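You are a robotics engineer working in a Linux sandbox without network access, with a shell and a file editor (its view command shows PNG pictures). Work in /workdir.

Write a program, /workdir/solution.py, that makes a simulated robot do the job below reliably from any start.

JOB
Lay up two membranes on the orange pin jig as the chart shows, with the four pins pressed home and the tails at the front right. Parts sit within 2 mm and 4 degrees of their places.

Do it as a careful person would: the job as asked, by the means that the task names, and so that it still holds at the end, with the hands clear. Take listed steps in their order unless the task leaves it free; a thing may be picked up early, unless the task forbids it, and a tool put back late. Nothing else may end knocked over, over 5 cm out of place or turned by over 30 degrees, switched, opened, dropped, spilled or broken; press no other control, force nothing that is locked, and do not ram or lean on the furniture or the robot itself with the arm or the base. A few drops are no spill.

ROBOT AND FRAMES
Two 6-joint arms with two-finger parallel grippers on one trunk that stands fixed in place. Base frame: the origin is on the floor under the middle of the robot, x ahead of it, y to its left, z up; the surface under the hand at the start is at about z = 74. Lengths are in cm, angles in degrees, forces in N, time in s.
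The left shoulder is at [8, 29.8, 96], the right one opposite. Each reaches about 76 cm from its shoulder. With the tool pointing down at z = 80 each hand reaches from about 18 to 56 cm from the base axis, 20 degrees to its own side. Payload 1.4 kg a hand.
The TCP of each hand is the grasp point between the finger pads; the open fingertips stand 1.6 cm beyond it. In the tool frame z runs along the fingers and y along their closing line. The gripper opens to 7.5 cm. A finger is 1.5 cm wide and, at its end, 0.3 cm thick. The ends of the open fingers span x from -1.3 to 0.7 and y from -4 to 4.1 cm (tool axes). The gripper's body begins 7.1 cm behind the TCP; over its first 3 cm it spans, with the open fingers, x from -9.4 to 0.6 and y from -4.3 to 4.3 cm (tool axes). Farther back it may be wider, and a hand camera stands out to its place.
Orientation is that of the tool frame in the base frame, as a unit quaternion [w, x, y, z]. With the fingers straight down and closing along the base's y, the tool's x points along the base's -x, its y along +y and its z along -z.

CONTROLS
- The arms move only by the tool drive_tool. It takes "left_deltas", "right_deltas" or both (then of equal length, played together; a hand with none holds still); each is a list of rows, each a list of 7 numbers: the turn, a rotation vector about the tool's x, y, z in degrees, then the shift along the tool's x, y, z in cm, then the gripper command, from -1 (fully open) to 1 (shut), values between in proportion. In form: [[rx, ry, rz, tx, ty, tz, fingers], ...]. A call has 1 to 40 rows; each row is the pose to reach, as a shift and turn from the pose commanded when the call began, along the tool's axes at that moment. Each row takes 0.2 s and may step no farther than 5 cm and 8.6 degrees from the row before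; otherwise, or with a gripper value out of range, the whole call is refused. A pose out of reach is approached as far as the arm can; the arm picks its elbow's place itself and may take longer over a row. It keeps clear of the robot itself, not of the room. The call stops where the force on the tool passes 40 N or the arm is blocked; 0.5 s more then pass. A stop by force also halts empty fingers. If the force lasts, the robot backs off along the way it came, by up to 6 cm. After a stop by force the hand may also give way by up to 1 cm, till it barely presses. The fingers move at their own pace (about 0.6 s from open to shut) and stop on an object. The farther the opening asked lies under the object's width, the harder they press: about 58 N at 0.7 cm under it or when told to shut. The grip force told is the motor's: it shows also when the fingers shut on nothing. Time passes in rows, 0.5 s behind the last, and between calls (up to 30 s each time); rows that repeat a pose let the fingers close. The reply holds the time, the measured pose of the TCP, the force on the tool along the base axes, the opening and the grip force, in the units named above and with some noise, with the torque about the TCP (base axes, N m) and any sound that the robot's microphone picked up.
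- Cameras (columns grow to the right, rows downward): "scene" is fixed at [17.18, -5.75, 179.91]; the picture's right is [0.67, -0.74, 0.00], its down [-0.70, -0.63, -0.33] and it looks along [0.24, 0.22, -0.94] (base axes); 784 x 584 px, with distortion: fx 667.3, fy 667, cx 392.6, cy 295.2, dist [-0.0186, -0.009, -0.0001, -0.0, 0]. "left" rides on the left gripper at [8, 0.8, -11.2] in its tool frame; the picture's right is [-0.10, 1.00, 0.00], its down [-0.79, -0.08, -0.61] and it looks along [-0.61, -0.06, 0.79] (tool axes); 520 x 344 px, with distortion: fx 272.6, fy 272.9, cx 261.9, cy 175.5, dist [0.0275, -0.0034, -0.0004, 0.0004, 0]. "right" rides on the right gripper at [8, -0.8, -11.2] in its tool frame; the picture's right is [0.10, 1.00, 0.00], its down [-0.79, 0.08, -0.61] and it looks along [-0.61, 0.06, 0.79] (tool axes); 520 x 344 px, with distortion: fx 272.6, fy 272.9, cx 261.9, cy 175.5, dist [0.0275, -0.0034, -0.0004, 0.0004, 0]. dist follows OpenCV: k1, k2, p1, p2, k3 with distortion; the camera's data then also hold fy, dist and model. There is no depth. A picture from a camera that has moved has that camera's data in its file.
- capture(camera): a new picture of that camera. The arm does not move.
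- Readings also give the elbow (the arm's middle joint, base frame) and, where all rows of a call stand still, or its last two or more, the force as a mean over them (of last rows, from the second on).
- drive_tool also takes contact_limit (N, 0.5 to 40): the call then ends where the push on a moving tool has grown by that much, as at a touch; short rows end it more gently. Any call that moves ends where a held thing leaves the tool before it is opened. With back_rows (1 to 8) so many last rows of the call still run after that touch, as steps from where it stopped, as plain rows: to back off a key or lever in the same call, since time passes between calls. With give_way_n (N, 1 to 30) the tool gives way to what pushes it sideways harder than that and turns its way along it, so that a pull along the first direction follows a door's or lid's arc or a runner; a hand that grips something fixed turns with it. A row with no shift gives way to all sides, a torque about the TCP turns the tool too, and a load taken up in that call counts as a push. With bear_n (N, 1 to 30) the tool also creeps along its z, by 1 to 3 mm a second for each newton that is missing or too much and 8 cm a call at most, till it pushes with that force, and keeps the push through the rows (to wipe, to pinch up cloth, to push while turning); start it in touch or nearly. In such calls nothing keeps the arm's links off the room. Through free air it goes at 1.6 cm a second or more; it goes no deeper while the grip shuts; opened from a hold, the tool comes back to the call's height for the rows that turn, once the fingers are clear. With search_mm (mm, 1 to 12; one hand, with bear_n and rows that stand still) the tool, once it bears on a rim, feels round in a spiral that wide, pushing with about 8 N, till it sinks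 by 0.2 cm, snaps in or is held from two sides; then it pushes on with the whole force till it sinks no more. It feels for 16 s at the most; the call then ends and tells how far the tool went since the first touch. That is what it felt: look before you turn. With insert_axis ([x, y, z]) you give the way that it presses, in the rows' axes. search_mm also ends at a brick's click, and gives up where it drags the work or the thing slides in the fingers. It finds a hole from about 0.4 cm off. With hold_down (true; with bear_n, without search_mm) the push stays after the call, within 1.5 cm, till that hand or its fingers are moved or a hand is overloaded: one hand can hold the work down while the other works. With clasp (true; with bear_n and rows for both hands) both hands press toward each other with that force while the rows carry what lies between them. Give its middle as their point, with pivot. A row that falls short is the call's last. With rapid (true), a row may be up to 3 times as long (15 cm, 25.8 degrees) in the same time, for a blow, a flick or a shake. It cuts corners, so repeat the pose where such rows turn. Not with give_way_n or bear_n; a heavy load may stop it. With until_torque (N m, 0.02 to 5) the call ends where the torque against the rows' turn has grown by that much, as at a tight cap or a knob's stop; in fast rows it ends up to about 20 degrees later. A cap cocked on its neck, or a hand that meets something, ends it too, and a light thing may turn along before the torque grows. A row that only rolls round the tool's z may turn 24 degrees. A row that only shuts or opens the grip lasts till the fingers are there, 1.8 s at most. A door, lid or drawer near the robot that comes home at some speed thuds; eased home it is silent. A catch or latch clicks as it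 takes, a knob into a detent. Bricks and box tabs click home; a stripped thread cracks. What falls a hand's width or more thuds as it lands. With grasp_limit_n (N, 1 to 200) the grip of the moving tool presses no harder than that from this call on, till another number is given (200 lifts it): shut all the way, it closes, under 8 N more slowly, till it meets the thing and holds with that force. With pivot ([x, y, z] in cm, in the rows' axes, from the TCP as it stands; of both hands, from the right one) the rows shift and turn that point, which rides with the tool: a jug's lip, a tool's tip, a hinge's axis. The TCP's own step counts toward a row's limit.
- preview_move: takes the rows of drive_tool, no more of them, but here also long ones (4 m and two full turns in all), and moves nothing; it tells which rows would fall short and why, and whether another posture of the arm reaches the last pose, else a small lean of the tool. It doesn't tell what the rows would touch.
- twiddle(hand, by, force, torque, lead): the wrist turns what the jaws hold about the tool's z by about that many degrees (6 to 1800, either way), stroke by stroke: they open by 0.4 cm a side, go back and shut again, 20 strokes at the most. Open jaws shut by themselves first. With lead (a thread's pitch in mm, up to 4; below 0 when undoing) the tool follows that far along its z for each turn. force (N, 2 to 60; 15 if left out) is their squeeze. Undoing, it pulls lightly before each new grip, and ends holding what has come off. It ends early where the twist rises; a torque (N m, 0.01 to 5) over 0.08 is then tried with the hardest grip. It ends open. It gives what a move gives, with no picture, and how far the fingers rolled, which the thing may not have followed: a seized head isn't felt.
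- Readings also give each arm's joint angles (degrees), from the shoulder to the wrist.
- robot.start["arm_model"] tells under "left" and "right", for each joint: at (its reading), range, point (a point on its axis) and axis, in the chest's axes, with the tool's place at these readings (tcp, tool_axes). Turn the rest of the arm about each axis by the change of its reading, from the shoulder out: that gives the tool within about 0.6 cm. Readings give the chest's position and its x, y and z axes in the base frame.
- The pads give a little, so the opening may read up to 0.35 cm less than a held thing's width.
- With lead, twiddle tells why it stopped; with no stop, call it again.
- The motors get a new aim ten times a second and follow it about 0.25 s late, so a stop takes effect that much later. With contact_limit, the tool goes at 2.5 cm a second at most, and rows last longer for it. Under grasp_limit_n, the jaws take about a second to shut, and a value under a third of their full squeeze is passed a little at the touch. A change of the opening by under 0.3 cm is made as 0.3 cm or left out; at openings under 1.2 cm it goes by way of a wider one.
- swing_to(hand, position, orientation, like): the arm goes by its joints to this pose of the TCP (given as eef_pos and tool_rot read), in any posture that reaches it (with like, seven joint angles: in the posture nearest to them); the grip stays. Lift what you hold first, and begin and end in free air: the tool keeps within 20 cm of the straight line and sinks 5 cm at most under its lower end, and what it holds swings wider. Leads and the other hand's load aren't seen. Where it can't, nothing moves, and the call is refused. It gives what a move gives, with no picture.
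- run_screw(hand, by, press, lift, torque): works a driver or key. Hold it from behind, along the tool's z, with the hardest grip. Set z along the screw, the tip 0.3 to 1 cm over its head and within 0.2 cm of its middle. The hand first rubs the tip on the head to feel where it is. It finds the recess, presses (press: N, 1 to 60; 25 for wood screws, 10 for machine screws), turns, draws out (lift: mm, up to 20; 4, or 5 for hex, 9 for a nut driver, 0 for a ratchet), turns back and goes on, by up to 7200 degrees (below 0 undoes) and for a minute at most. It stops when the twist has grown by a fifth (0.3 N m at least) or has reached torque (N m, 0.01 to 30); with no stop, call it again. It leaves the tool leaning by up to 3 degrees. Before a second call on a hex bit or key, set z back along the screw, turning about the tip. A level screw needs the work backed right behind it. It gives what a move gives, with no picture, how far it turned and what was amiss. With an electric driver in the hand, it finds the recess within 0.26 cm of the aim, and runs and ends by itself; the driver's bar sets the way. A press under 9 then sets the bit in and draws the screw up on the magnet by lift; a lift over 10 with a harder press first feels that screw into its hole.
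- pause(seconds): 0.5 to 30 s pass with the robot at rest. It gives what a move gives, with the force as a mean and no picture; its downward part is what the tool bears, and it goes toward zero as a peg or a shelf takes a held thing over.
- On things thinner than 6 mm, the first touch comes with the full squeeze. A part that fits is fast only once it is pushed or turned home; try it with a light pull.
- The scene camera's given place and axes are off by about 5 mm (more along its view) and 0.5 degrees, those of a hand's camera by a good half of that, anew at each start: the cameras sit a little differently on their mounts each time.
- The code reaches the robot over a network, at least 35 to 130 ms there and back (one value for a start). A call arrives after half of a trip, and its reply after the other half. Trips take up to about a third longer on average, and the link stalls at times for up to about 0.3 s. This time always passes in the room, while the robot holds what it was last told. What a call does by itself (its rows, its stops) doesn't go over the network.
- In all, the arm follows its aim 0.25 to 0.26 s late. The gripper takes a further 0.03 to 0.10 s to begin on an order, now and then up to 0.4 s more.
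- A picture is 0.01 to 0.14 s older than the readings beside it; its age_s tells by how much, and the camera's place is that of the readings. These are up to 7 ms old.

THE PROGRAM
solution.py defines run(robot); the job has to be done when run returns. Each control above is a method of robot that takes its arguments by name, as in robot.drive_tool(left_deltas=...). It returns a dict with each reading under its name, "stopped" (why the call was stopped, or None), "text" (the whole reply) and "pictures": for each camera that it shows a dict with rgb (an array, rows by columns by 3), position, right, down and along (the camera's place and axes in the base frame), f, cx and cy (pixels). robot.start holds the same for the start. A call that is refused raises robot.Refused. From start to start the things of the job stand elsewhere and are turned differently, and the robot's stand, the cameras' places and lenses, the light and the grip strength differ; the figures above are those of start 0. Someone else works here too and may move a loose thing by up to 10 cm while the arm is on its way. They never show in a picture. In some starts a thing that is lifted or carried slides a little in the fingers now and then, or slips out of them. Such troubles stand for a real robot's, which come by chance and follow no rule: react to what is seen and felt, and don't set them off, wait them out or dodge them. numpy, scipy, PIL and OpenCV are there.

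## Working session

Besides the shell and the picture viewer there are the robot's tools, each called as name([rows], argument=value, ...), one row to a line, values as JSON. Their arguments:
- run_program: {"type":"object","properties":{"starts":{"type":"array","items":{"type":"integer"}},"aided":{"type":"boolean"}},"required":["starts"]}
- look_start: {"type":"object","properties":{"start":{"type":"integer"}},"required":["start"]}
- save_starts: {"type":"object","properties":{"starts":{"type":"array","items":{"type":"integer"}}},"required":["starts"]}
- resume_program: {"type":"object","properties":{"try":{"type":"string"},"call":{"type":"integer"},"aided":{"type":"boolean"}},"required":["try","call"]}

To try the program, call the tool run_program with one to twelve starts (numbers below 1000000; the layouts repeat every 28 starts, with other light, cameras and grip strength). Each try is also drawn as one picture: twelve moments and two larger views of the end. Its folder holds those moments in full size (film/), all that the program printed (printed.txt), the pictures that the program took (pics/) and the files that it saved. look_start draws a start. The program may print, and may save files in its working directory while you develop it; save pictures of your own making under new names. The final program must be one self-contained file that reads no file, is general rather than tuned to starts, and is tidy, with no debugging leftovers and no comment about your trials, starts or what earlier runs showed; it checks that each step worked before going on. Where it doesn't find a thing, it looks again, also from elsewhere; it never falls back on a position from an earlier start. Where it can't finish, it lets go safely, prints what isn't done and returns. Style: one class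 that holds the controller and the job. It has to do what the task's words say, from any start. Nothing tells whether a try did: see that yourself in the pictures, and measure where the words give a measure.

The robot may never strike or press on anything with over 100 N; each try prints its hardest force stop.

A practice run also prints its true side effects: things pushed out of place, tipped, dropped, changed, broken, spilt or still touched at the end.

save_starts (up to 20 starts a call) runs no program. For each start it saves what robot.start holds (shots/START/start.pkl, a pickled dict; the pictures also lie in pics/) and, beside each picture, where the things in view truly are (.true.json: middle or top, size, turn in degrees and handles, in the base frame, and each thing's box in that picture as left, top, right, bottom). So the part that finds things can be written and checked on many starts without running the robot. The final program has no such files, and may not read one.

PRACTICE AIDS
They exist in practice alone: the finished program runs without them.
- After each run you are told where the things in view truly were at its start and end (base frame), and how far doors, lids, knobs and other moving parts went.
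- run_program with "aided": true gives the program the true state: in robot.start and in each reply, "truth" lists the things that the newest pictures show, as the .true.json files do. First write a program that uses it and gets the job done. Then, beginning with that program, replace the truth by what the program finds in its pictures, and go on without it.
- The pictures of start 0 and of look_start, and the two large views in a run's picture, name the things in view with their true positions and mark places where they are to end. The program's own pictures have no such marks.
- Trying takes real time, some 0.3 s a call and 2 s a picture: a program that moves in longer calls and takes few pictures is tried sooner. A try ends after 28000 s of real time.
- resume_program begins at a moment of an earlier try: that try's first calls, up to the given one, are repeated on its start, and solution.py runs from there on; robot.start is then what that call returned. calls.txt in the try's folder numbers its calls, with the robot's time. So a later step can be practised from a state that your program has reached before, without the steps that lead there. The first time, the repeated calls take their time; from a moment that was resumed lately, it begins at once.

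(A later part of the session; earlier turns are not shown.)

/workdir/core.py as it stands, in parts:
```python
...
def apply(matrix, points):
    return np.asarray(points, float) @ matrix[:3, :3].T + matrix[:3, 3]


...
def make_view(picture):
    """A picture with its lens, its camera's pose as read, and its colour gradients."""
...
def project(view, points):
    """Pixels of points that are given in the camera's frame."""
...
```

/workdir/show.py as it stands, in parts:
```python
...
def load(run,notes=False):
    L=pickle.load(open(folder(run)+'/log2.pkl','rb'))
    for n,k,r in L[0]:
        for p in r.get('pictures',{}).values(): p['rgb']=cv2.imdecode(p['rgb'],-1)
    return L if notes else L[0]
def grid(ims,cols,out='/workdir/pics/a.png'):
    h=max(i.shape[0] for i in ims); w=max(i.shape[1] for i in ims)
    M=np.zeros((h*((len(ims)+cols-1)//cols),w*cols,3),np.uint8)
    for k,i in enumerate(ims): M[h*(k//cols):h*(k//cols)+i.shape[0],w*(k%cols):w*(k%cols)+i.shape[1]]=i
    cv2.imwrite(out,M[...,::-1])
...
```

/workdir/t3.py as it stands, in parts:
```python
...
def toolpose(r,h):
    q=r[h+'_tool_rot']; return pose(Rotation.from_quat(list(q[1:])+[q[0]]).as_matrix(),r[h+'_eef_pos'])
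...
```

run_program(starts=[0,1,3,5,6,7,9,10,11,12], aided=true)

```text
start 0: the program ran to its end; ended at 347 s after 293 calls; force stops 0; side effects: none; picture: runs/020_start0/film.png
truly, at the start (base frame, cm): pin jig middle [48.5, 19.0, 74.6], turned -90.0 degrees; clear keypad film middle [38.9, 49.0, 76.0], turned -115.0 degrees; green keypad film middle [47.1, 45.2, 76.0], turned -115.0 degrees; white spacer film middle [56.0, 43.1, 76.0], turned -115.0 degrees; white spacer film middle [39.4, -14.5, 76.0], turned -80.0 degrees; clear keypad film middle [48.6, -14.8, 76.0], turned -80.0 degrees; green keypad film middle [57.5, -13.2, 76.0], turned -80.0 degrees; register pin middle [31.4, 26.9, 75.7], turned -90.0 degrees; register pin middle [31.4, 23.5, 75.7], turned -90.0 degrees; register pin middle [31.4, 20.1, 75.7], turned -90.0 degrees; register pin middle [31.4, 16.7, 75.7], turned -90.0 degrees; pin block middle [31.4, 21.8, 74.6], turned -90.0 degrees; film rest middle [47.9, 46.9, 75.0], turned -115.0 degrees; film rest middle [48.3, -12.9, 75.0], turned -80.0 degrees
truly, at the end (base frame, cm): pin jig middle [48.5, 19.0, 74.6], turned -90.0 degrees; clear keypad film middle [52.7, 18.3, 75.4], turned -90.0 degrees; green keypad film middle [52.7, 18.2, 75.2], turned -90.0 degrees; white spacer film middle [44.3, 20.2, 75.3], turned -90.0 degrees; white spacer film middle [52.7, 20.2, 75.3], turned -90.0 degrees; clear keypad film middle [44.3, 18.2, 75.4], turned -90.0 degrees; green keypad film middle [44.3, 18.2, 75.2], turned -90.0 degrees; register pin middle [54.0, 28.1, 75.7], turned -83.0 degrees; register pin middle [54.0, 12.3, 75.7], turned -95.0 degrees; register pin middle [45.6, 28.0, 75.7],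 turned -82.0 degrees; register pin middle [45.6, 12.3, 75.7], turned -118.0 degrees; film rest middle [47.9, 46.9, 75.0], turned -115.0 degrees; pin block middle [31.4, 22.2, 74.6], turned -90.0 degrees; digital scale middle [64.8, -65.0, 96.9], turned -90.0 degrees

start 1: the program ran to its end; ended at 350 s after 275 calls; force stops 0; side effects: lu upper0 is still touched; picture: runs/020_start1/film.png
truly, at the start (base frame, cm): pin jig middle [53.5, -1.0, 74.6], turned -90.0 degrees; clear keypad film middle [38.1, 28.1, 76.0], turned -82.0 degrees; green keypad film middle [47.0, 29.4, 76.0], turned -82.0 degrees; white spacer film middle [55.7, 32.5, 76.0], turned -82.0 degrees; white spacer film middle [41.7, -27.5, 76.0], turned -99.0 degrees; clear keypad film middle [50.3, -30.9, 76.0], turned -99.0 degrees; green keypad film middle [59.1, -32.4, 76.0], turned -99.0 degrees; register pin middle [37.2, 6.4, 75.7], turned -95.0 degrees; register pin middle [37.0, 3.0, 75.7], turned -95.0 degrees; register pin middle [36.7, -0.4, 75.7], turned -95.0 degrees; register pin middle [36.4, -3.8, 75.7], turned -95.0 degrees; pin block middle [36.8, 1.3, 74.6], turned -95.0 degrees; film rest middle [50.6, -29.0, 75.0], turned -99.0 degrees; film rest middle [46.8, 31.3, 75.0], turned -82.0 degrees
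truly, at the end (base frame, cm): pin jig middle [54.4, -0.7, 74.6], turned -89.0 degrees; clear keypad film middle [51.9, -1.3, 78.3], turned -74.0 degrees; green keypad film middle [50.2, -1.5, 75.2], turned -89.0 degrees; white spacer film middle [58.5, 0.6, 75.3], turned -88.0 degrees; white spacer film middle [50.2, 0.3, 75.3], turned -88.0 degrees; clear keypad film middle [50.3, -30.9, 76.0], turned -99.0 degrees; green keypad film middle [58.6, -1.3, 75.2], turned -88.0 degrees; register pin middle [59.6, 8.5, 75.7], turned -98.0 degrees; register pin middle [51.2, 8.3, 75.7], turned -104.0 degrees; register pin middle [51.6, -7.5, 75.7], turned -53.0 degrees; pin block middle [36.9, 2.3, 74.6], turned -95.0 degrees; lay-up chart middle [78.7, -12.3, 87.3], turned -92.0 degrees; film rest middle [50.6, -29.0, 75.0], turned -99.0 degrees; film rest middle [46.8, 31.3, 75.0], turned -82.0 degrees
truly, parts that move: door turns from 0 (shut) to 100 (open) degrees: 0 at the start, 0 to 0 on the way, 0 at the end
Not finished: film trouble

start 3: the program ran to its end; ended at 317 s after 221 calls; force stops 0; side effects: lu lower1 is still touched; picture: runs/020_start3/film.png
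truly, at the start (base frame, cm): pin jig middle [43.5, 9.0, 74.6], turned -90.0 degrees; clear keypad film middle [29.4, 36.8, 76.0], turned -89.0 degrees; green keypad film middle [38.4, 36.9, 76.0], turned -89.0 degrees; white spacer film middle [47.4, 39.0, 76.0], turned -89.0 degrees; white spacer film middle [36.1, -18.6, 76.0], turned -103.0 degrees; clear keypad film middle [44.4, -22.5, 76.0], turned -103.0 degrees; green keypad film middle [53.2, -24.6, 76.0], turned -103.0 degrees; register pin middle [29.2, 17.0, 75.7], turned -87.0 degrees; register pin middle [29.3, 13.6, 75.7], turned -87.0 degrees; register pin middle [29.5, 10.2, 75.7], turned -87.0 degrees; register pin middle [29.7, 6.8, 75.7], turned -87.0 degrees; pin block middle [29.4, 11.9, 74.6], turned -87.0 degrees; film rest middle [38.4, 38.8, 75.0], turned -89.0 degrees; film rest middle [44.9, -20.7, 75.0], turned -103.0 degrees; lay-up chart middle [71.7, 17.2, 87.3], turned -87.0 degrees; digital scale middle [59.8, -75.0, 96.9], turned -90.0 degrees
truly, at the end (base frame, cm): pin jig middle [43.6, 9.0, 74.6], turned -90.0 degrees; clear keypad film middle [29.4, 36.8, 76.0], turned -89.0 degrees; green keypad film middle [47.8, 8.3, 75.2], turned -90.0 degrees; white spacer film middle [36.1, -18.6, 76.0], turned -103.0 degrees; clear keypad film middle [44.4, -22.5, 76.0], turned -103.0 degrees; green keypad film middle [39.3, 7.6, 78.4], turned -90.0 degrees; register pin middle [49.1, 18.1, 75.7], turned -68.0 degrees; register pin middle [49.1, 2.3, 75.7], turned -79.0 degrees; register pin middle [40.7, 18.1, 75.7], turned -72.0 degrees; pin block middle [29.1, 12.0, 74.6], turned -87.0 degrees; film rest middle [38.4, 38.8, 75.0], turned -89.0 degrees; film rest middle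 [44.9, -20.7, 75.0], turned -103.0 degrees; lay-up chart middle [71.7, 17.2, 87.3], turned -87.0 degrees; door lever middle [3.9, 77.2, 102.1], turned to -0.0 degrees (shut 0.0, open 40.0)
truly, parts that move: door lever turns from 0 (shut) to 40 (open) degrees: -0 at the start, -0 to -0 on the way, -0 at the end
Not finished: film trouble

start 5: the program ran to its end; ended at 314 s after 267 calls; force stops 0; side effects: none; picture: runs/020_start5/film.png
truly, at the start (base frame, cm): pin jig middle [43.5, 9.0, 74.6], turned -90.0 degrees; clear keypad film middle [30.3, 38.9, 76.0], turned -104.0 degrees; green keypad film middle [39.0, 36.7, 76.0], turned -104.0 degrees; white spacer film middle [48.2, 36.4, 76.0], turned -104.0 degrees; white spacer film middle [41.0, -21.4, 76.0], turned -97.0 degrees; clear keypad film middle [49.7, -24.3, 76.0], turned -97.0 degrees; green keypad film middle [58.7, -25.4, 76.0], turned -97.0 degrees; register pin middle [28.6, 13.2, 75.7], turned -82.0 degrees; register pin middle [29.0, 9.8, 75.7], turned -82.0 degrees; register pin middle [29.5, 6.5, 75.7], turned -82.0 degrees; register pin middle [29.9, 3.1, 75.7], turned -82.0 degrees; pin block middle [29.3, 8.2, 74.6], turned -82.0 degrees; film rest middle [39.5, 38.6, 75.0], turned -104.0 degrees; film rest middle [50.0, -22.4, 75.0], turned -97.0 degrees; lay-up chart middle [70.0, 14.4, 87.3], turned -94.0 degrees
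truly, at the end (base frame, cm): pin jig middle [43.5, 9.0, 74.6], turned -90.0 degrees; clear keypad film middle [47.7, 8.2, 75.4], turned -90.0 degrees; green keypad film middle [47.7, 8.3, 75.2], turned -90.0 degrees; white spacer film middle [47.7, 10.1, 75.3], turned -90.0 degrees; white spacer film middle [39.2, 10.2, 75.3], turned -90.0 degrees; clear keypad film middle [39.2, 8.3, 75.4], turned -90.0 degrees; green keypad film middle [39.3, 8.3, 75.2], turned -90.0 degrees; register pin middle [49.0, 18.1, 75.7], turned -58.0 degrees; register pin middle [49.0, 2.3, 75.7], turned -75.0 degrees; film rest middle [39.5, 38.6, 75.0], turned -104.0 degrees; film rest middle [50.0, -22.4, 75.0], turned -97.0 degrees; pin block middle [29.1, 8.2, 74.6], turned -83.0 degrees

start 6: the program ran to its end; ended at 275 s after 206 calls; force stops 0; side effects: none; picture: runs/020_start6/film.png
truly, at the start (base frame, cm): pin jig middle [43.5, 14.0, 74.6], turned -90.0 degrees; clear keypad film middle [33.2, 44.3, 76.0], turned -89.0 degrees; green keypad film middle [42.2, 44.5, 76.0], turned -89.0 degrees; white spacer film middle [51.1, 46.5, 76.0], turned -89.0 degrees; white spacer film middle [34.5, -20.9, 76.0], turned -64.0 degrees; clear keypad film middle [43.4, -18.7, 76.0], turned -64.0 degrees; green keypad film middle [51.5, -14.8, 76.0], turned -64.0 degrees; register pin middle [28.5, 17.7, 75.7], turned -98.0 degrees; register pin middle [28.0, 14.3, 75.7], turned -98.0 degrees; register pin middle [27.6, 10.9, 75.7], turned -98.0 degrees; register pin middle [27.1, 7.5, 75.7], turned -98.0 degrees; pin block middle [27.8, 12.6, 74.6], turned -98.0 degrees; film rest middle [42.6, -17.0, 75.0], turned -64.0 degrees; film rest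 middle [42.2, 46.4, 75.0], turned -89.0 degrees; lay-up chart middle [70.8, 15.6, 87.3], turned -91.0 degrees
truly, at the end (base frame, cm): pin jig middle [43.5, 14.0, 74.6], turned -90.0 degrees; clear keypad film middle [33.2, 44.3, 76.0], turned -89.0 degrees; green keypad film middle [47.7, 13.3, 75.2], turned -90.0 degrees; white spacer film middle [43.2, 26.7, 75.2], turned -67.0 degrees; white spacer film middle [34.5, -20.9, 76.0], turned -64.0 degrees; clear keypad film middle [43.4, -18.7, 76.0], turned -64.0 degrees; green keypad film middle [39.3, 13.2, 75.2], turned -90.0 degrees; register pin middle [40.6, 23.1, 75.7], turned -50.0 degrees; register pin middle [40.6, 7.3, 75.7], turned -66.0 degrees; register pin middle [49.0, 23.0, 75.7], turned -49.0 degrees; register pin middle [49.0, 7.3, 75.7], turned -63.0 degrees; pin block middle [27.7, 12.6, 74.6], turned -98.0 degrees; lay-up chart middle [70.8, 15.6, 87.3], turned -91.0 degrees; film rest middle [42.2, 46.4, 75.0], turned -89.0 degrees; film rest middle [42.6, -17.0, 75.0], turned -64.0 degrees; digital scale middle [59.8, -70.0, 96.9], turned -90.0 degrees
truly, parts that move: door lever turns from 0 (shut) to 40 (open) degrees: -0 at the start, -0 to -0 on the way, -0 at the end
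Not finished: film trouble

start 7: the program ran to its end; ended at 358 s after 304 calls; force stops 0; side effects: lu upper1 is still touched; picture: runs/020_start7/film.png
truly, at the start (base frame, cm): pin jig middle [48.5, 9.0, 74.6], turned -90.0 degrees; clear keypad film middle [34.6, 42.4, 76.0], turned -118.0 degrees; green keypad film middle [42.5, 38.1, 76.0], turned -118.0 degrees; white spacer film middle [51.3, 35.5, 76.0], turned -118.0 degrees; white spacer film middle [36.9, -19.1, 76.0], turned -92.0 degrees; clear keypad film middle [45.8, -21.3, 76.0], turned -92.0 degrees; green keypad film middle [54.8, -21.7, 76.0], turned -92.0 degrees; register pin middle [33.3, 16.1, 75.7], turned -102.0 degrees; register pin middle [32.6, 12.8, 75.7], turned -102.0 degrees; register pin middle [31.9, 9.4, 75.7], turned -102.0 degrees; register pin middle [31.3, 6.1, 75.7], turned -102.0 degrees; pin block middle [32.3, 11.1, 74.6], turned -102.0 degrees; film rest middle [45.9, -19.4, 75.0], turned -92.0 degrees; film rest middle [43.4, 39.8, 75.0], turned -118.0 degrees; lay-up chart middle [72.6, 11.0, 87.3], turned -82.0 degrees
truly, at the end (base frame, cm): pin jig middle [48.5, 9.0, 74.6], turned -90.0 degrees; clear keypad film middle [52.7, 8.3, 75.4], turned -90.0 degrees; green keypad film middle [52.7, 8.3, 75.2], turned -90.0 degrees; white spacer film middle [52.7, 10.2, 75.3], turned -90.0 degrees; white spacer film middle [44.3, 10.2, 75.3], turned -90.0 degrees; clear keypad film middle [43.5, 7.6, 77.2], turned -90.0 degrees; green keypad film middle [44.3, 8.2, 75.2], turned -90.0 degrees; register pin middle [54.0, 18.1, 75.7], turned -107.0 degrees; register pin middle [54.0, 2.3, 75.7], turned -113.0 degrees; register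 pin middle [45.6, 2.3, 75.7], turned -109.0 degrees; register pin middle [45.6, 18.1, 75.7], turned -105.0 degrees; pin block middle [32.1, 10.3, 74.6], turned -102.0 degrees; film rest middle [45.9, -19.4, 75.0], turned -92.0 degrees; lay-up chart middle [72.6, 11.0, 87.3], turned -82.0 degrees; film rest middle [43.4, 39.8, 75.0], turned -118.0 degrees
truly, parts that move: door lever turns from 0 (shut) to 40 (open) degrees: -0 at the start, -0 to -0 on the way, -0 at the end
Not finished: film trouble

start 9: the program ran to its end; ended at 239 s after 182 calls; force stops 0; side effects: lu jig is still touched; lu lower1 is still touched; picture: runs/020_start9/film.png
truly, at the start (base frame, cm): pin jig middle [51.5, 10.2, 74.6], turned -80.0 degrees; clear keypad film middle [38.5, 37.1, 76.0], turned -86.0 degrees; green keypad film middle [47.5, 37.7, 76.0], turned -86.0 degrees; white spacer film middle [56.4, 40.2, 76.0], turned -86.0 degrees; white spacer film middle [39.1, -19.0, 76.0], turned -87.0 degrees; clear keypad film middle [48.1, -20.4, 76.0], turned -87.0 degrees; green keypad film middle [57.1, -19.9, 76.0], turned -87.0 degrees; register pin middle [35.5, 5.4, 75.7], turned -92.0 degrees; register pin middle [35.4, 2.0, 75.7], turned -92.0 degrees; register pin middle [35.3, -1.4, 75.7], turned -92.0 degrees; register pin middle [35.2, -4.8, 75.7], turned -92.0 degrees; pin block middle [35.4, 0.3, 74.6], turned -92.0 degrees; film rest middle [48.0, -18.5, 75.0], turned -87.0 degrees; film rest middle [47.4, 39.6, 75.0], turned -86.0 degrees; lay-up chart middle [76.1, 13.5, 87.3], turned -89.0 degrees
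truly, at the end (base frame, cm): pin jig middle [51.5, 10.1, 74.6], turned -80.0 degrees; clear keypad film middle [38.5, 37.1, 76.0], turned -86.0 degrees; green keypad film middle [55.8, 10.2, 75.2], turned -80.0 degrees; white spacer film middle [56.4, 40.2, 76.0], turned -86.0 degrees; white spacer film middle [39.1, -19.0, 76.0], turned -87.0 degrees; clear keypad film middle [48.1, -20.4, 76.0], turned -87.0 degrees; green keypad film middle [47.6, 8.5, 76.5], turned -79.0 degrees; register pin middle [58.1, 4.5, 75.7], turned -101.0 degrees; register pin middle [55.3, 20.1, 75.7], turned -105.0 degrees; register pin middle [47.1, 18.5, 75.7], turned -105.0 degrees; register pin middle [49.9, 3.0, 75.7], turned -117.0 degrees; pin block middle [35.4, 1.4, 74.6], turned -92.0 degrees; film rest middle [48.0, -18.5, 75.0], turned -87.0 degrees; lay-up chart middle [76.1, 13.5, 87.3], turned -89.0 degrees; film rest middle [47.4, 39.6, 75.0], turned -86.0 degrees
truly, parts that move: door lever turns from 0 (shut) to 40 (open) degrees: -0 at the start, -0 to -0 on the way, -0 at the end
Not finished: film trouble

start 10: the program ran to its end; ended at 439 s after 327 calls; force stops 0; side effects: none; picture: runs/020_start10/film.png
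truly, at the start (base frame, cm): pin jig middle [43.5, 14.0, 74.6], turned -90.0 degrees; clear keypad film middle [29.0, 45.5, 76.0], turned -103.0 degrees; green keypad film middle [37.8, 43.4, 76.0], turned -103.0 degrees; white spacer film middle [47.0, 43.2, 76.0], turned -103.0 degrees; white spacer film middle [37.0, -12.4, 76.0], turned -124.0 degrees; clear keypad film middle [43.4, -19.0, 76.0], turned -124.0 degrees; green keypad film middle [50.8, -24.1, 76.0], turned -124.0 degrees; register pin middle [30.0, 21.5, 75.7], turned -96.0 degrees; register pin middle [29.6, 18.1, 75.7], turned -96.0 degrees; register pin middle [29.2, 14.7, 75.7], turned -96.0 degrees; register pin middle [28.9, 11.4, 75.7], turned -96.0 degrees; pin block middle [29.4, 16.4, 74.6], turned -96.0 degrees; film rest middle [44.5, -17.5, 75.0], turned -124.0 degrees; film rest middle [38.2, 45.2, 75.0], turned -103.0 degrees; lay-up chart middle [68.7, 18.9, 87.3], turned -95.0 degrees
truly, at the end (base frame, cm): pin jig middle [43.5, 13.9, 74.6], turned -90.0 degrees; clear keypad film middle [47.8, 13.2, 75.4], turned -90.0 degrees; green keypad film middle [47.7, 13.2, 75.2], turned -90.0 degrees; white spacer film middle [47.8, 15.1, 75.3], turned -90.0 degrees; white spacer film middle [39.3, 15.1, 75.3], turned -90.0 degrees; clear keypad film middle [39.4, 13.3, 75.4], turned -90.0 degrees; green keypad film middle [39.3, 13.3, 75.2], turned -90.0 degrees; register pin middle [49.1, 23.0, 75.7], turned -64.0 degrees; register pin middle [49.0, 7.2, 75.7], turned -79.0 degrees; register pin middle [40.7, 23.0, 75.7], turned -57.0 degrees; register pin middle [40.6, 7.2, 75.7], turned -81.0 degrees; film rest middle [38.2, 45.2, 75.0], turned -103.0 degrees; pin block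 middle [28.3, 15.4, 74.6], turned -97.0 degrees; film rest middle [44.5, -17.5, 75.0], turned -124.0 degrees; digital scale middle [59.8, -70.0, 96.9], turned -90.0 degrees
truly, parts that move: door lever turns from 0 (shut) to 40 (open) degrees: -0 at the start, -0 to -0 on the way, -0 at the end

start 11: the program ran to its end; ended at 320 s after 272 calls; force stops 0; side effects: none; picture: runs/020_start11/film.png
truly, at the start (base frame, cm): pin jig middle [43.5, 14.0, 74.6], turned -90.0 degrees; clear keypad film middle [28.2, 40.8, 76.0], turned -81.0 degrees; green keypad film middle [37.1, 42.3, 76.0], turned -81.0 degrees; white spacer film middle [45.7, 45.6, 76.0], turned -81.0 degrees; white spacer film middle [32.5, -10.6, 76.0], turned -116.0 degrees; clear keypad film middle [39.8, -16.3, 76.0], turned -116.0 degrees; green keypad film middle [47.9, -20.2, 76.0], turned -116.0 degrees; register pin middle [26.6, 23.0, 75.7], turned -90.0 degrees; register pin middle [26.6, 19.6, 75.7], turned -90.0 degrees; register pin middle [26.6, 16.2, 75.7], turned -90.0 degrees; register pin middle [26.6, 12.8, 75.7], turned -90.0 degrees; pin block middle [26.6, 17.9, 74.6], turned -90.0 degrees; film rest middle [40.6, -14.6, 75.0], turned -116.0 degrees; film rest middle [36.8, 44.2, 75.0], turned -81.0 degrees; lay-up chart middle [71.2, 22.9, 87.3], turned -92.0 degrees
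truly, at the end (base frame, cm): pin jig middle [43.5, 14.0, 74.6], turned -90.0 degrees; clear keypad film middle [47.8, 13.3, 75.4], turned -90.0 degrees; green keypad film middle [47.7, 13.3, 75.2], turned -90.0 degrees; white spacer film middle [47.8, 15.2, 75.3], turned -90.0 degrees; white spacer film middle [39.3, 15.2, 75.3], turned -90.0 degrees; clear keypad film middle [39.3, 13.2, 75.4], turned -90.0 degrees; green keypad film middle [39.4, 13.3, 75.2], turned -90.0 degrees; register pin middle [40.6, 23.1, 75.7], turned -98.0 degrees; register pin middle [40.6, 7.3, 75.7], turned -112.0 degrees; register pin middle [49.0, 23.1, 75.7], turned -36.0 degrees; register pin middle [49.0, 7.3, 75.7], turned -46.0 degrees; film rest middle [36.8, 44.2, 75.0], turned -81.0 degrees; pin block middle [26.5, 17.9, 74.6], turned -90.0 degrees; film rest middle [40.6, -14.6, 75.0], turned -116.0 degrees

start 12: the program ran to its end; ended at 240 s after 184 calls; force stops 0; side effects: none; picture: runs/020_start12/film.png
truly, at the start (base frame, cm): pin jig middle [48.5, 4.0, 74.6], turned -90.0 degrees; clear keypad film middle [32.8, 30.9, 76.0], turned -91.0 degrees; green keypad film middle [41.8, 30.8, 76.0], turned -91.0 degrees; white spacer film middle [50.8, 32.6, 76.0], turned -91.0 degrees; white spacer film middle [34.7, -25.1, 76.0], turned -100.0 degrees; clear keypad film middle [43.3, -28.5, 76.0], turned -100.0 degrees; green keypad film middle [52.1, -30.1, 76.0], turned -100.0 degrees; register pin middle [31.5, 7.1, 75.7], turned -94.0 degrees; register pin middle [31.3, 3.7, 75.7], turned -94.0 degrees; register pin middle [31.1, 0.3, 75.7], turned -94.0 degrees; register pin middle [30.9, -3.1, 75.7], turned -94.0 degrees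; film rest middle [43.6, -26.7, 75.0], turned -100.0 degrees; pin block middle [31.2, 2.0, 74.6], turned -94.0 degrees; film rest middle [41.8, 32.7, 75.0], turned -91.0 degrees; lay-up chart middle [71.3, 14.8, 87.3], turned -87.0 degrees
truly, at the end (base frame, cm): pin jig middle [48.5, 4.0, 74.6], turned -90.0 degrees; clear keypad film middle [32.8, 30.9, 76.0], turned -91.0 degrees; green keypad film middle [43.4, 28.7, 76.1], turned -103.0 degrees; white spacer film middle [51.8, 32.8, 76.0], turned -83.0 degrees; white spacer film middle [34.7, -25.1, 76.0], turned -100.0 degrees; clear keypad film middle [43.3, -28.5, 76.0], turned -100.0 degrees; green keypad film middle [44.3, 3.3, 75.2], turned -90.0 degrees; register pin middle [54.0, 13.1, 75.7], turned -97.0 degrees; register pin middle [45.6, 13.1, 75.7], turned -125.0 degrees; register pin middle [45.6, -2.7, 75.7], turned -99.0 degrees; register pin middle [54.0, -2.7, 75.7], turned -107.0 degrees; film rest middle [41.8, 32.7, 75.0], turned -91.0 degrees; pin block middle [30.9, 2.6, 74.6], turned -95.0 degrees; lay-up chart middle [71.3, 14.8, 87.3], turned -87.0 degrees; film rest middle [43.6, -26.7, 75.0], turned -100.0 degrees
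Not finished: film trouble
```

```bash
cd /workdir; for s in 1 3 7; do echo == $s; tail -n 14 runs/020_start$s/out.txt | cut -c1-160; done
```

```text
== 1
262 measure left clear fit 0.95 n 202 [0.99 0.93 1.   0.  ] tilt 0.1 d [0.   0.   0.02] moved [-0.01 -0.05] 0.0
264 measure left clear fit 0.90 n 198 [1.   0.82 1.   0.  ] tilt 0.2 d [0.   0.   0.04] moved [-0.02 -0.01] 0.1
266 load clear fit 0.94 [1.  0.9 1.  0. ] [0.09 0.2  0.05] [-0.21 -0.04  0.21]
270 load clear fit 0.95 [0.97 0.95 0.91 0.  ] [-0.08 -0.1  -0.14] [-0.4   0.2  -0.03]
270 measure left jig fit 0.87 n 143 [0.48 0.   0.   0.96] tilt 0.7 d [-0.    0.    0.02] moved [-0.83 -0.12] -1.5
270 holes [ 0.94 -0.03  7.26  0.93  0.31  7.46]
272 load clear fit 0.91 [0.92 0.9  1.   0.  ] [0.03 0.   0.08] [ 0.15 -0.15  0.02]
272 measure left jig fit 0.85 n 197 [0.8  0.   0.25 0.94] tilt 0.3 d [-0.    0.   -0.02] moved [-1.96 -0.13] -178.3
272 holes [ 16.24   5.67   2.8  -15.36   5.96   2.91]
   # 273 drive_tool ["left hand out of reach, approached as far as the arm can: row 4 (row 4: the arm can't take that pose from this posture; short by 0.3 cm an
274 load clear fit 0.69 [0.64 0.75 0.45 0.  ] [0.19 0.19 0.26] [ 0.22 -0.53 -0.16]
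274 measure failed jig None
Not finished: film trouble
cpu 53
== 3
209 measure right green fit 1.00 n 203 [1. 1. 1. 0.] tilt 0.2 d [ 0.    0.   -0.01] moved [ 0.   -0.02] 0.0
211 load green fit 1.00 [1. 1. 1. 0.] [0.01 0.18 0.05] [ 0.55  0.08 -0.19]
216 load green fit 0.99 [0.96 1.   1.   0.  ] [-0.04 -0.03 -0.39] [ 0.42  3.98 -0.06]
216 measure right jig fit 0.98 n 193 [1.   0.   0.87 0.99] tilt 2.3 d [ 0.   -0.   -0.17] moved [-0.62  0.19] -0.3
216 holes [0.4  0.01 7.76 0.36 0.1  6.65]
   # 217 drive_tool ["right hand out of reach, approached as far as the arm can: row 3 (row 3: the arm can't take that pose from this posture; short by 0.8 cm a
218 load green fit 1.00 [1. 1. 1. 0.] [ 0.21 -0.15 -0.22] [ 0.04  0.73 -0.07]
218 measure right jig fit 1.00 n 215 [0.98 0.   0.   1.  ] tilt 2.8 d [ 0.    0.   -1.32] moved [-1.22  0.75] -0.0
218 holes [ 1.31 -0.62  2.02  1.31 -0.61  1.97]
   # 219 drive_tool ["right hand out of reach, approached as far as the arm can: row 1 (row 1: the arm can't take that pose from this posture; short by 0.8 cm a
220 load green fit 0.99 [0.96 1.   1.   0.  ] [-0.18  0.16  0.18] [0.28 0.46 0.02]
220 measure failed jig None
Not finished: film trouble
cpu 38
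== 7
286 film plan clear right 0 (0, 180, 20, 0) False 2.5
289 measure right clear fit 0.98 n 163 [1.   0.96 1.   0.  ] tilt 0.7 d [ 0.    0.   -0.08] moved [0.07 0.63] -0.0
291 measure right clear fit 0.97 n 195 [0.98 0.97 1.   0.  ] tilt 0.3 d [0.   0.   0.07] moved [0.08 0.  ] -0.0
293 measure right clear fit 1.00 n 208 [1.   0.99 1.   0.  ] tilt 0.2 d [-0.    0.    0.07] moved [ 0.01 -0.01] -0.1
295 load clear fit 0.95 [0.96 0.95 0.95 0.  ] [-0.04  0.5   0.02] [-0.05 -0.05 -0.03]
299 load clear fit 0.93 [1.   0.88 1.   0.  ] [-0.1   0.14  0.2 ] [ 0.39  0.29 -0.12]
299 measure right jig fit 0.92 n 194 [0.97 0.   0.88 0.92] tilt 1.3 d [ 0.   -0.   -0.06] moved [-1.06  0.76] 0.1
299 holes [ 1.03 -0.48  7.77  1.03 -0.45  7.38]
301 load clear fit 0.94 [1.   0.91 1.   0.  ] [ 0.03 -0.08 -0.16] [-0.29  0.03  0.16]
301 measure right jig fit 0.90 n 190 [1.   0.   0.85 0.87] tilt 0.4 d [-0.   -0.    0.45] moved [ 0.3  -0.72] 0.2
301 holes [-0.62  1.1   3.51 -0.62  1.05  3.21]
303 load not seen 0.4734042553191489
Not finished: film trouble
cpu 42
```

```bash
cd /workdir; for s in 6 9 12; do echo == $s; tail -n 13 runs/020_start$s/out.txt | cut -c1-200; done; for s in 0 1 3 5 6 7 9 10 11 12; do echo -n "$s: "; grep pressed runs/020_start$s/out.txt | awk '{printf "%s ", $3}'; echo; done
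```

```text
== 6
186 load green fit 0.94 [0.96 0.98 0.68 0.  ] [-0.02  0.02 -0.01] [-0.06 -0.    0.11]
186 measure right jig fit 0.88 n 182 [0.84 0.   0.8  0.9 ] tilt 0.1 d [ 0.    0.   -0.03] moved [-0.06 -0.04] 0.1
186 holes [ 0.03  0.    0.86  0.03 -0.01  0.87]
190 measure right jig fit 0.94 n 379 [0.89 0.   0.88 0.97] tilt 0.4 d [0.   0.   0.03] moved [0.13 0.02] -0.0
190 laid green fit 0.95 [0.96 1.   0.62 0.  ] [0.01 0.01 0.01] [-0.09 -0.45  0.12]
190 film plan white left 1 (0, 180, 0, 0) False 0.3
193 measure left white fit 1.00 n 199 [1. 1. 1. 0.] tilt 1.4 d [ 0.   -0.    0.12] moved [-0.09  0.2 ] -0.1
195 measure left white fit 1.00 n 201 [1. 1. 1. 0.] tilt 0.2 d [0. 0. 0.] moved [0.08 0.04] -0.1
197 measure left white fit 1.00 n 201 [1. 1. 1. 0.] tilt 0.1 d [-0.    0.    0.02] moved [0.02 0.03] -0.0
199 load white fit 1.00 [1. 1. 1. 0.] [-0.06  0.14  0.04] [0.38 0.07 0.22]
   # 204 drive_tool ['stopped in row 9 (left hand): the held thing left the tool; the commanded pose is now the measured one']
Not finished: film trouble
cpu 56
== 9
173 holes [0.79 0.34 7.25 0.78 0.65 7.61]
175 load green fit 0.89 [0.94 0.87 0.84 0.  ] [ 0.06 -0.04 -0.01] [-0.05  0.39 -0.15]
175 measure right jig fit 0.58 n 131 [0.94 0.   0.25 0.53] tilt 0.2 d [ 0.    0.   -0.21] moved [ 0.29 -0.15] 0.2
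175 holes [-0.   -0.05  2.03 -0.   -0.16  2.15]
177 load green fit 0.82 [0.92 0.83 0.59 0.  ] [-0.02  0.07 -0.12] [ 0.22 -2.21 -0.06]
177 measure right jig fit 0.84 n 204 [0.96 0.   0.64 0.81] tilt 0.2 d [0.  0.  0.1] moved [-0.46  0.01] 0.1
177 holes [0.16 0.2  1.71 0.15 0.08 2.04]
179 load green fit 0.76 [0.94 0.69 0.66 0.  ] [-0.04 -0.01 -0.14] [-0.66 -4.44 -0.07]
179 measure right jig fit 0.84 n 204 [0.96 0.   0.75 0.81] tilt 0.2 d [0.  0.  0.1] moved [ 0.09 -0.01] -0.1
179 holes [-0.02  0.11  0.48 -0.07  0.1   1.81]
181 load not seen 0.3669724770642202
Not finished: film trouble
cpu 47
== 12
157 film plan green left 1 (0, 180, 0, 0) False 1.9
160 measure left green fit 1.00 n 182 [1. 1. 1. 0.] tilt 1.7 d [ 0.   -0.   -0.09] moved [0.95 0.16] 0.4
162 measure left green fit 1.00 n 200 [1. 1. 1. 0.] tilt 0.1 d [-0.    0.    0.03] moved [0.02 0.01] -0.2
164 measure left green fit 1.00 n 201 [1. 1. 1. 0.] tilt 0.1 d [0.   0.   0.03] moved [ 0.02 -0.  ] -0.0
167 film plan green left 1 (-2.5, 0, 10, 0) False 1.8
171 measure left green fit 0.94 n 200 [0.83 1.   1.   0.  ] tilt 0.3 d [0.   0.   0.14] moved [-1.06  0.3 ] 0.4
173 measure left green fit 0.90 n 217 [0.73 1.   0.94 0.  ] tilt 0.2 d [0.  0.  0.1] moved [0.   0.03] -0.1
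175 measure left green fit 0.90 n 214 [0.7 1.  1.  0. ] tilt 0.1 d [0.   0.   0.05] moved [0.05 0.05] -0.1
177 measure left green fit 0.89 n 211 [0.69 1.   0.97 0.  ] tilt 0.2 d [ 0.    0.   -0.05] moved [ 0.09 -0.  ] -0.2
179 load green fit 1.00 [1. 1. 1. 0.] [-0.01  0.15  0.02] [ 0.45 -0.02 -0.94]
   # 182 drive_tool ['stopped in row 5 (left hand): the held thing left the tool; the commanded pose is now the measured one']
Not finished: film trouble
cpu 27
0: True True False True True 
1: False True True True True 
3: True False False False False True False True True 
5: True True True True 
6: True True True True 
7: True False True True True 
9: False True True True True 
10: True False True False False False False True True 
11: True True True True 
12: False True True True True 
```

```bash
cd /workdir; python3 show.py 20_7 3 1.0 295 301 303 20_9:175 179 181 20_3:216 218 220 20_12:164 171 179; python3 - <<'E'
from show import *
L=load('20_12')
for i in range(163,171):
    n,k,r=L[i]; print(i,n,{a:b for a,b in k.items() if 'deltas' not in a},r.get('left_width'),r.get('left_gripper_force'),r.get('left_eef_pos'),r.get('stopped'))
print(L[182][2]['text'][-400:])
for run,i in (('20_3',217),('20_1',273)):
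    L=load(run); print([l for l in L[i][2]['text'].split('\n') if 'reach' in l or 'joint' in l])
print(L[0][2]['arm_model']['right']['range'])
E
```

```text
163 drive_tool {} 6.95 0.0 [41.86, 32.1, 77.9] None
164 capture {'camera': 'left'} None None None None
165 drive_tool {'grasp_limit_n': 10} 0.0 0.0 [41.89, 32.09, 77.79] None
166 drive_tool {} 7.0 0.1 [41.89, 32.09, 77.79] None
167 drive_tool {} 7.0 0.1 [41.85, 32.04, 80.62] None
168 drive_tool {} 7.0 0.0 [41.81, 31.96, 84.27] None
169 drive_tool {} 7.0 0.2 [41.9, 34.34, 84.75] None
170 drive_tool {} 7.0 0.0 [41.91, 34.83, 84.93] None
width: 7.51
right_gripper_force: 0.1
right_joint angles: [-30.3, -0.4, 0.0, 104.6, 75.7, 89.1, -32.3]
right_elbow: [7.6, -30.89, 122.4]
left joints allow a turn about the tool's z of: [40.0, -200.0]
chest position: [0.0, 0.01, 95.99]
chest axes: [[1.0, 0.0, 0.0], [0.0, 1.0, 0.0], [0.0, 0.0, 1.0]]
stopped in row 5 (left hand): the held thing left the tool; the commanded pose is now the measured one
['left_joint angles: [-32.9, 0.1, 0.0, 105.8, 71.2, 85.2, -37.0]', 'right_joint angles: [51.3, 77.2, 0.0, 20.7, 73.8, 82.8, -36.3]', "right hand out of reach, approached as far as the arm can: row 3 (row 3: the arm can't take that pose from this posture; short by 0.8 cm and 1.0 degrees)", "right joints allow a turn about the tool's z of: [0.0, -80.0]"]
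['left_joint angles: [30.2, 79.5, 0.0, 19.1, 75.3, 74.4, -39.5]', "left hand out of reach, approached as far as the arm can: row 4 (row 4: the arm can't take that pose from this posture; short by 0.3 cm and 5.0 degrees)", 'right_joint angles: [-33.4, -1.0, 0.0, 105.4, 74.8, 88.4, -37.0]', "left joints allow a turn about the tool's z of: [0.0, 0.0]"]
[[-148.0, 173.0], [-88.0, 118.0], [0.0, 0.0], [2.0, 175.0], [-88.0, 88.0], [2.0, 178.0], [-118.0, 118.0]]
```

View /workdir/pics/a.png

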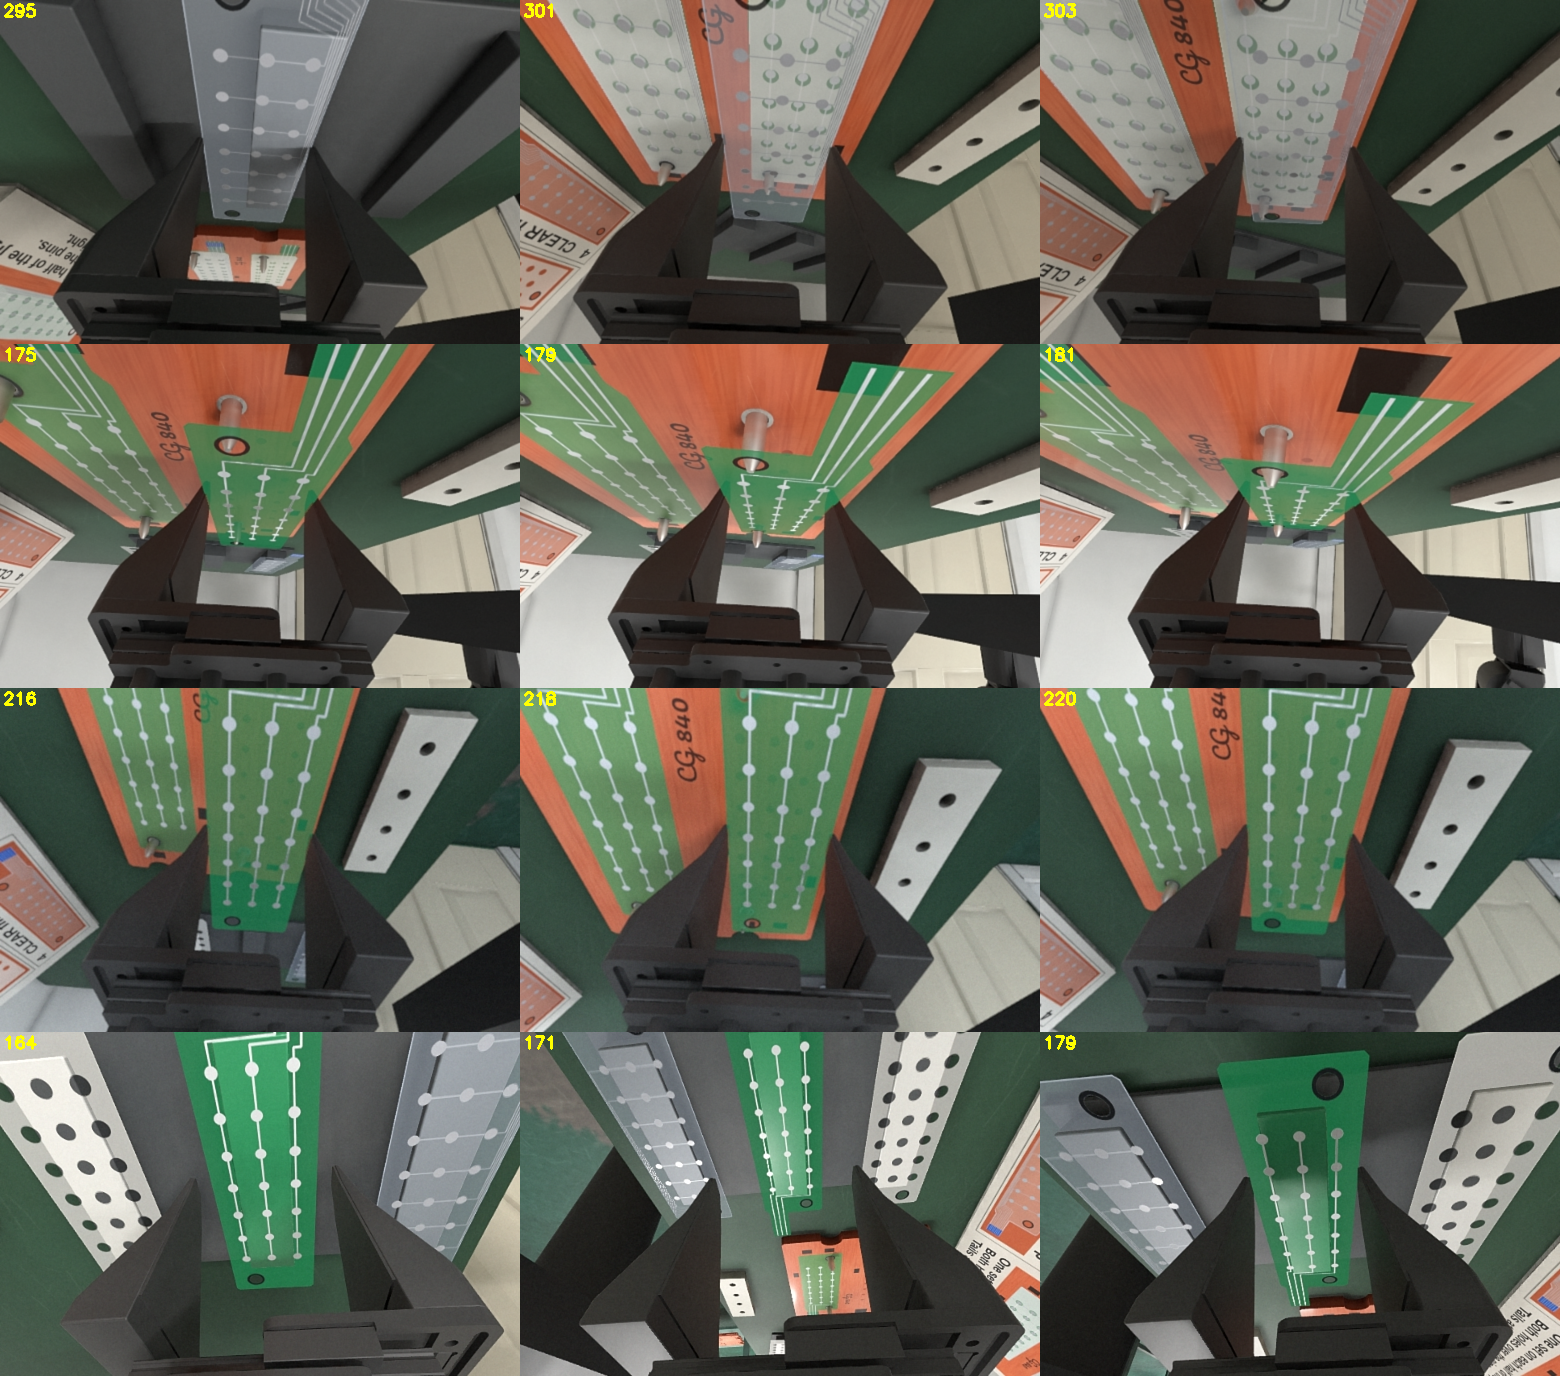

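```bash
cd /workdir; for s in 0 1 3 7 9 10 12; do echo "== $s"; grep -E "[0-9] pin \[|over bush|pressed" runs/020_start$s/out.txt | awk '{printf "%s | ", $0} /pressed/{print ""}' | grep -B0 -A1 False | grep -v '^--' | cut -c1-150; done; python3 - <<'E'
from show import *
from t3 import *
ims=[]
for s in (0,3,7,9,12,20):
    d=pickle.load(open(f'shots/{s}/start.pkl','rb'))
    for h in ('left','right'):
        v=make_view(d['pictures'][h]); T=inv(v.pose)@toolpose(d,h); w=d[h+'_width']
        for side in (-1,1):
            P=[(x,side*(w/2+y),z) for x,y,z in ((0.5,0,1.6),(0.5,.25,1.6),(-.6,0,1.6),(.5,.85,-1.6),(-3.5,0,-1.3))]
            uv=project(v,apply(T,P)); c=np.round(uv[0]).astype(int)
            im=np.clip(v.rgb[c[1]-14:c[1]+46,c[0]-30:c[0]+30]*2,0,255).astype(np.uint8); im=cv2.resize(im,None,fx=4.3,fy=4.3,interpolation=cv2.INTER_CUBIC)
            for u in uv: cv2.circle(im,tuple(np.round((u-c+(30,14)+.5)*4.3-.5).astype(int).tolist()),2,(255,0,255),-1)
            ims.append(im)
grid(ims,6)
E
```

```text
== 0
64 pin [0.19 0.   3.02] 0.65 | 81 over bush [-0.03 -0.07  0.16] | 83 pressed False [-0.21  0.14  0.  ] | 
90 over bush [ 0.04 -0.1   0.39] | 92 pressed True [ 0.14 -0.06 -1.  ] | 
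== 1
20 pin [0.83 0.22 2.95] 0.66 | 31 over bush [-0.05  0.03  0.24] | 33 pressed False [0.1  0.32 0.  ] | 
47 over bush [-0.05 -0.3   0.1 ] | 49 pressed True [ 0.02 -0.06 -1.03] | 
== 3
46 pin [0.31 0.07 3.26] 0.65 | 55 over bush [-0.    0.05  0.25] | 57 pressed False [ 0.07  0.19 -0.03] | 
71 over bush [ 0.02 -0.2   0.03] | 73 pressed False [-0.02 -0.15 -0.02] | 
78 over bush [0.04 0.04 0.29] | 80 pressed False [ 0.22  0.3  -0.02] | 
89 over bush [-0.17 -0.15 -0.03] | 91 pressed False [-0.15 -0.12 -0.03] | 
105 over bush [-0.18 -0.07  0.17] | 107 pressed True [-0.08  0.02 -1.02] | 
124 pin [ 0.32 -0.01  3.21] 0.62 | 136 over bush [-0.04 -0.07  0.09] | 138 pressed False [ 0.01 -0.07 -0.69] | 
139 over bush [ 0.01 -0.07 -0.69] | 141 pressed True [ 0.01 -0.06 -1.02] | 
== 7
51 pin [ 0.43 -0.27  3.05] 0.66 | 68 over bush [ 0.03 -0.07  0.08] | 70 pressed False [ 0.2   0.23 -0.05] | 
77 over bush [-0.11 -0.2   0.14] | 79 pressed True [ 0.04 -0.07 -1.05] | 
== 9
27 pin [0.4  0.2  3.03] 0.65 | 36 over bush [-0.02 -0.01  0.46] | 38 pressed False [0.07 0.25 0.01] | 
47 over bush [ 0.   -0.15  0.35] | 49 pressed True [ 0.01 -0.03 -1.07] | 
== 10
67 pin [ 0.32 -0.27  2.99] 0.65 | 82 over bush [ 0.05 -0.05  0.14] | 84 pressed False [0.08 0.1  0.01] | 
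89 over bush [ 0.05 -0.1   0.3 ] | 91 pressed True [-0.03  0.02 -1.04] | 
103 pin [ 0.36 -0.45  2.99] 0.65 | 111 over bush [ 0.01 -0.09  0.43] | 113 pressed False [ 0.01 -0.12  0.02] | 
120 over bush [-0.06  0.02  0.3 ] | 122 pressed False [-0.08 -0.   -0.02] | 
123 over bush [-0.07  0.   -0.03] | 125 pressed False [-0.01  0.09 -0.01] | 
132 over bush [-0.13 -0.03  0.34] | 134 pressed False [-0.17 -0.2   0.02] | 
141 over bush [0.08 0.05 0.26] | 143 pressed True [ 0.14 -0.05 -1.02] | 
== 12
18 pin [0.34 0.05 3.05] 0.63 | 36 over bush [0.   0.1  0.36] | 38 pressed False [ 0.03  0.16 -0.04] | 
41 over bush [-0.08 -0.05  0.33] | 43 pressed True [ 0.06 -0.02 -1.07] | 
```

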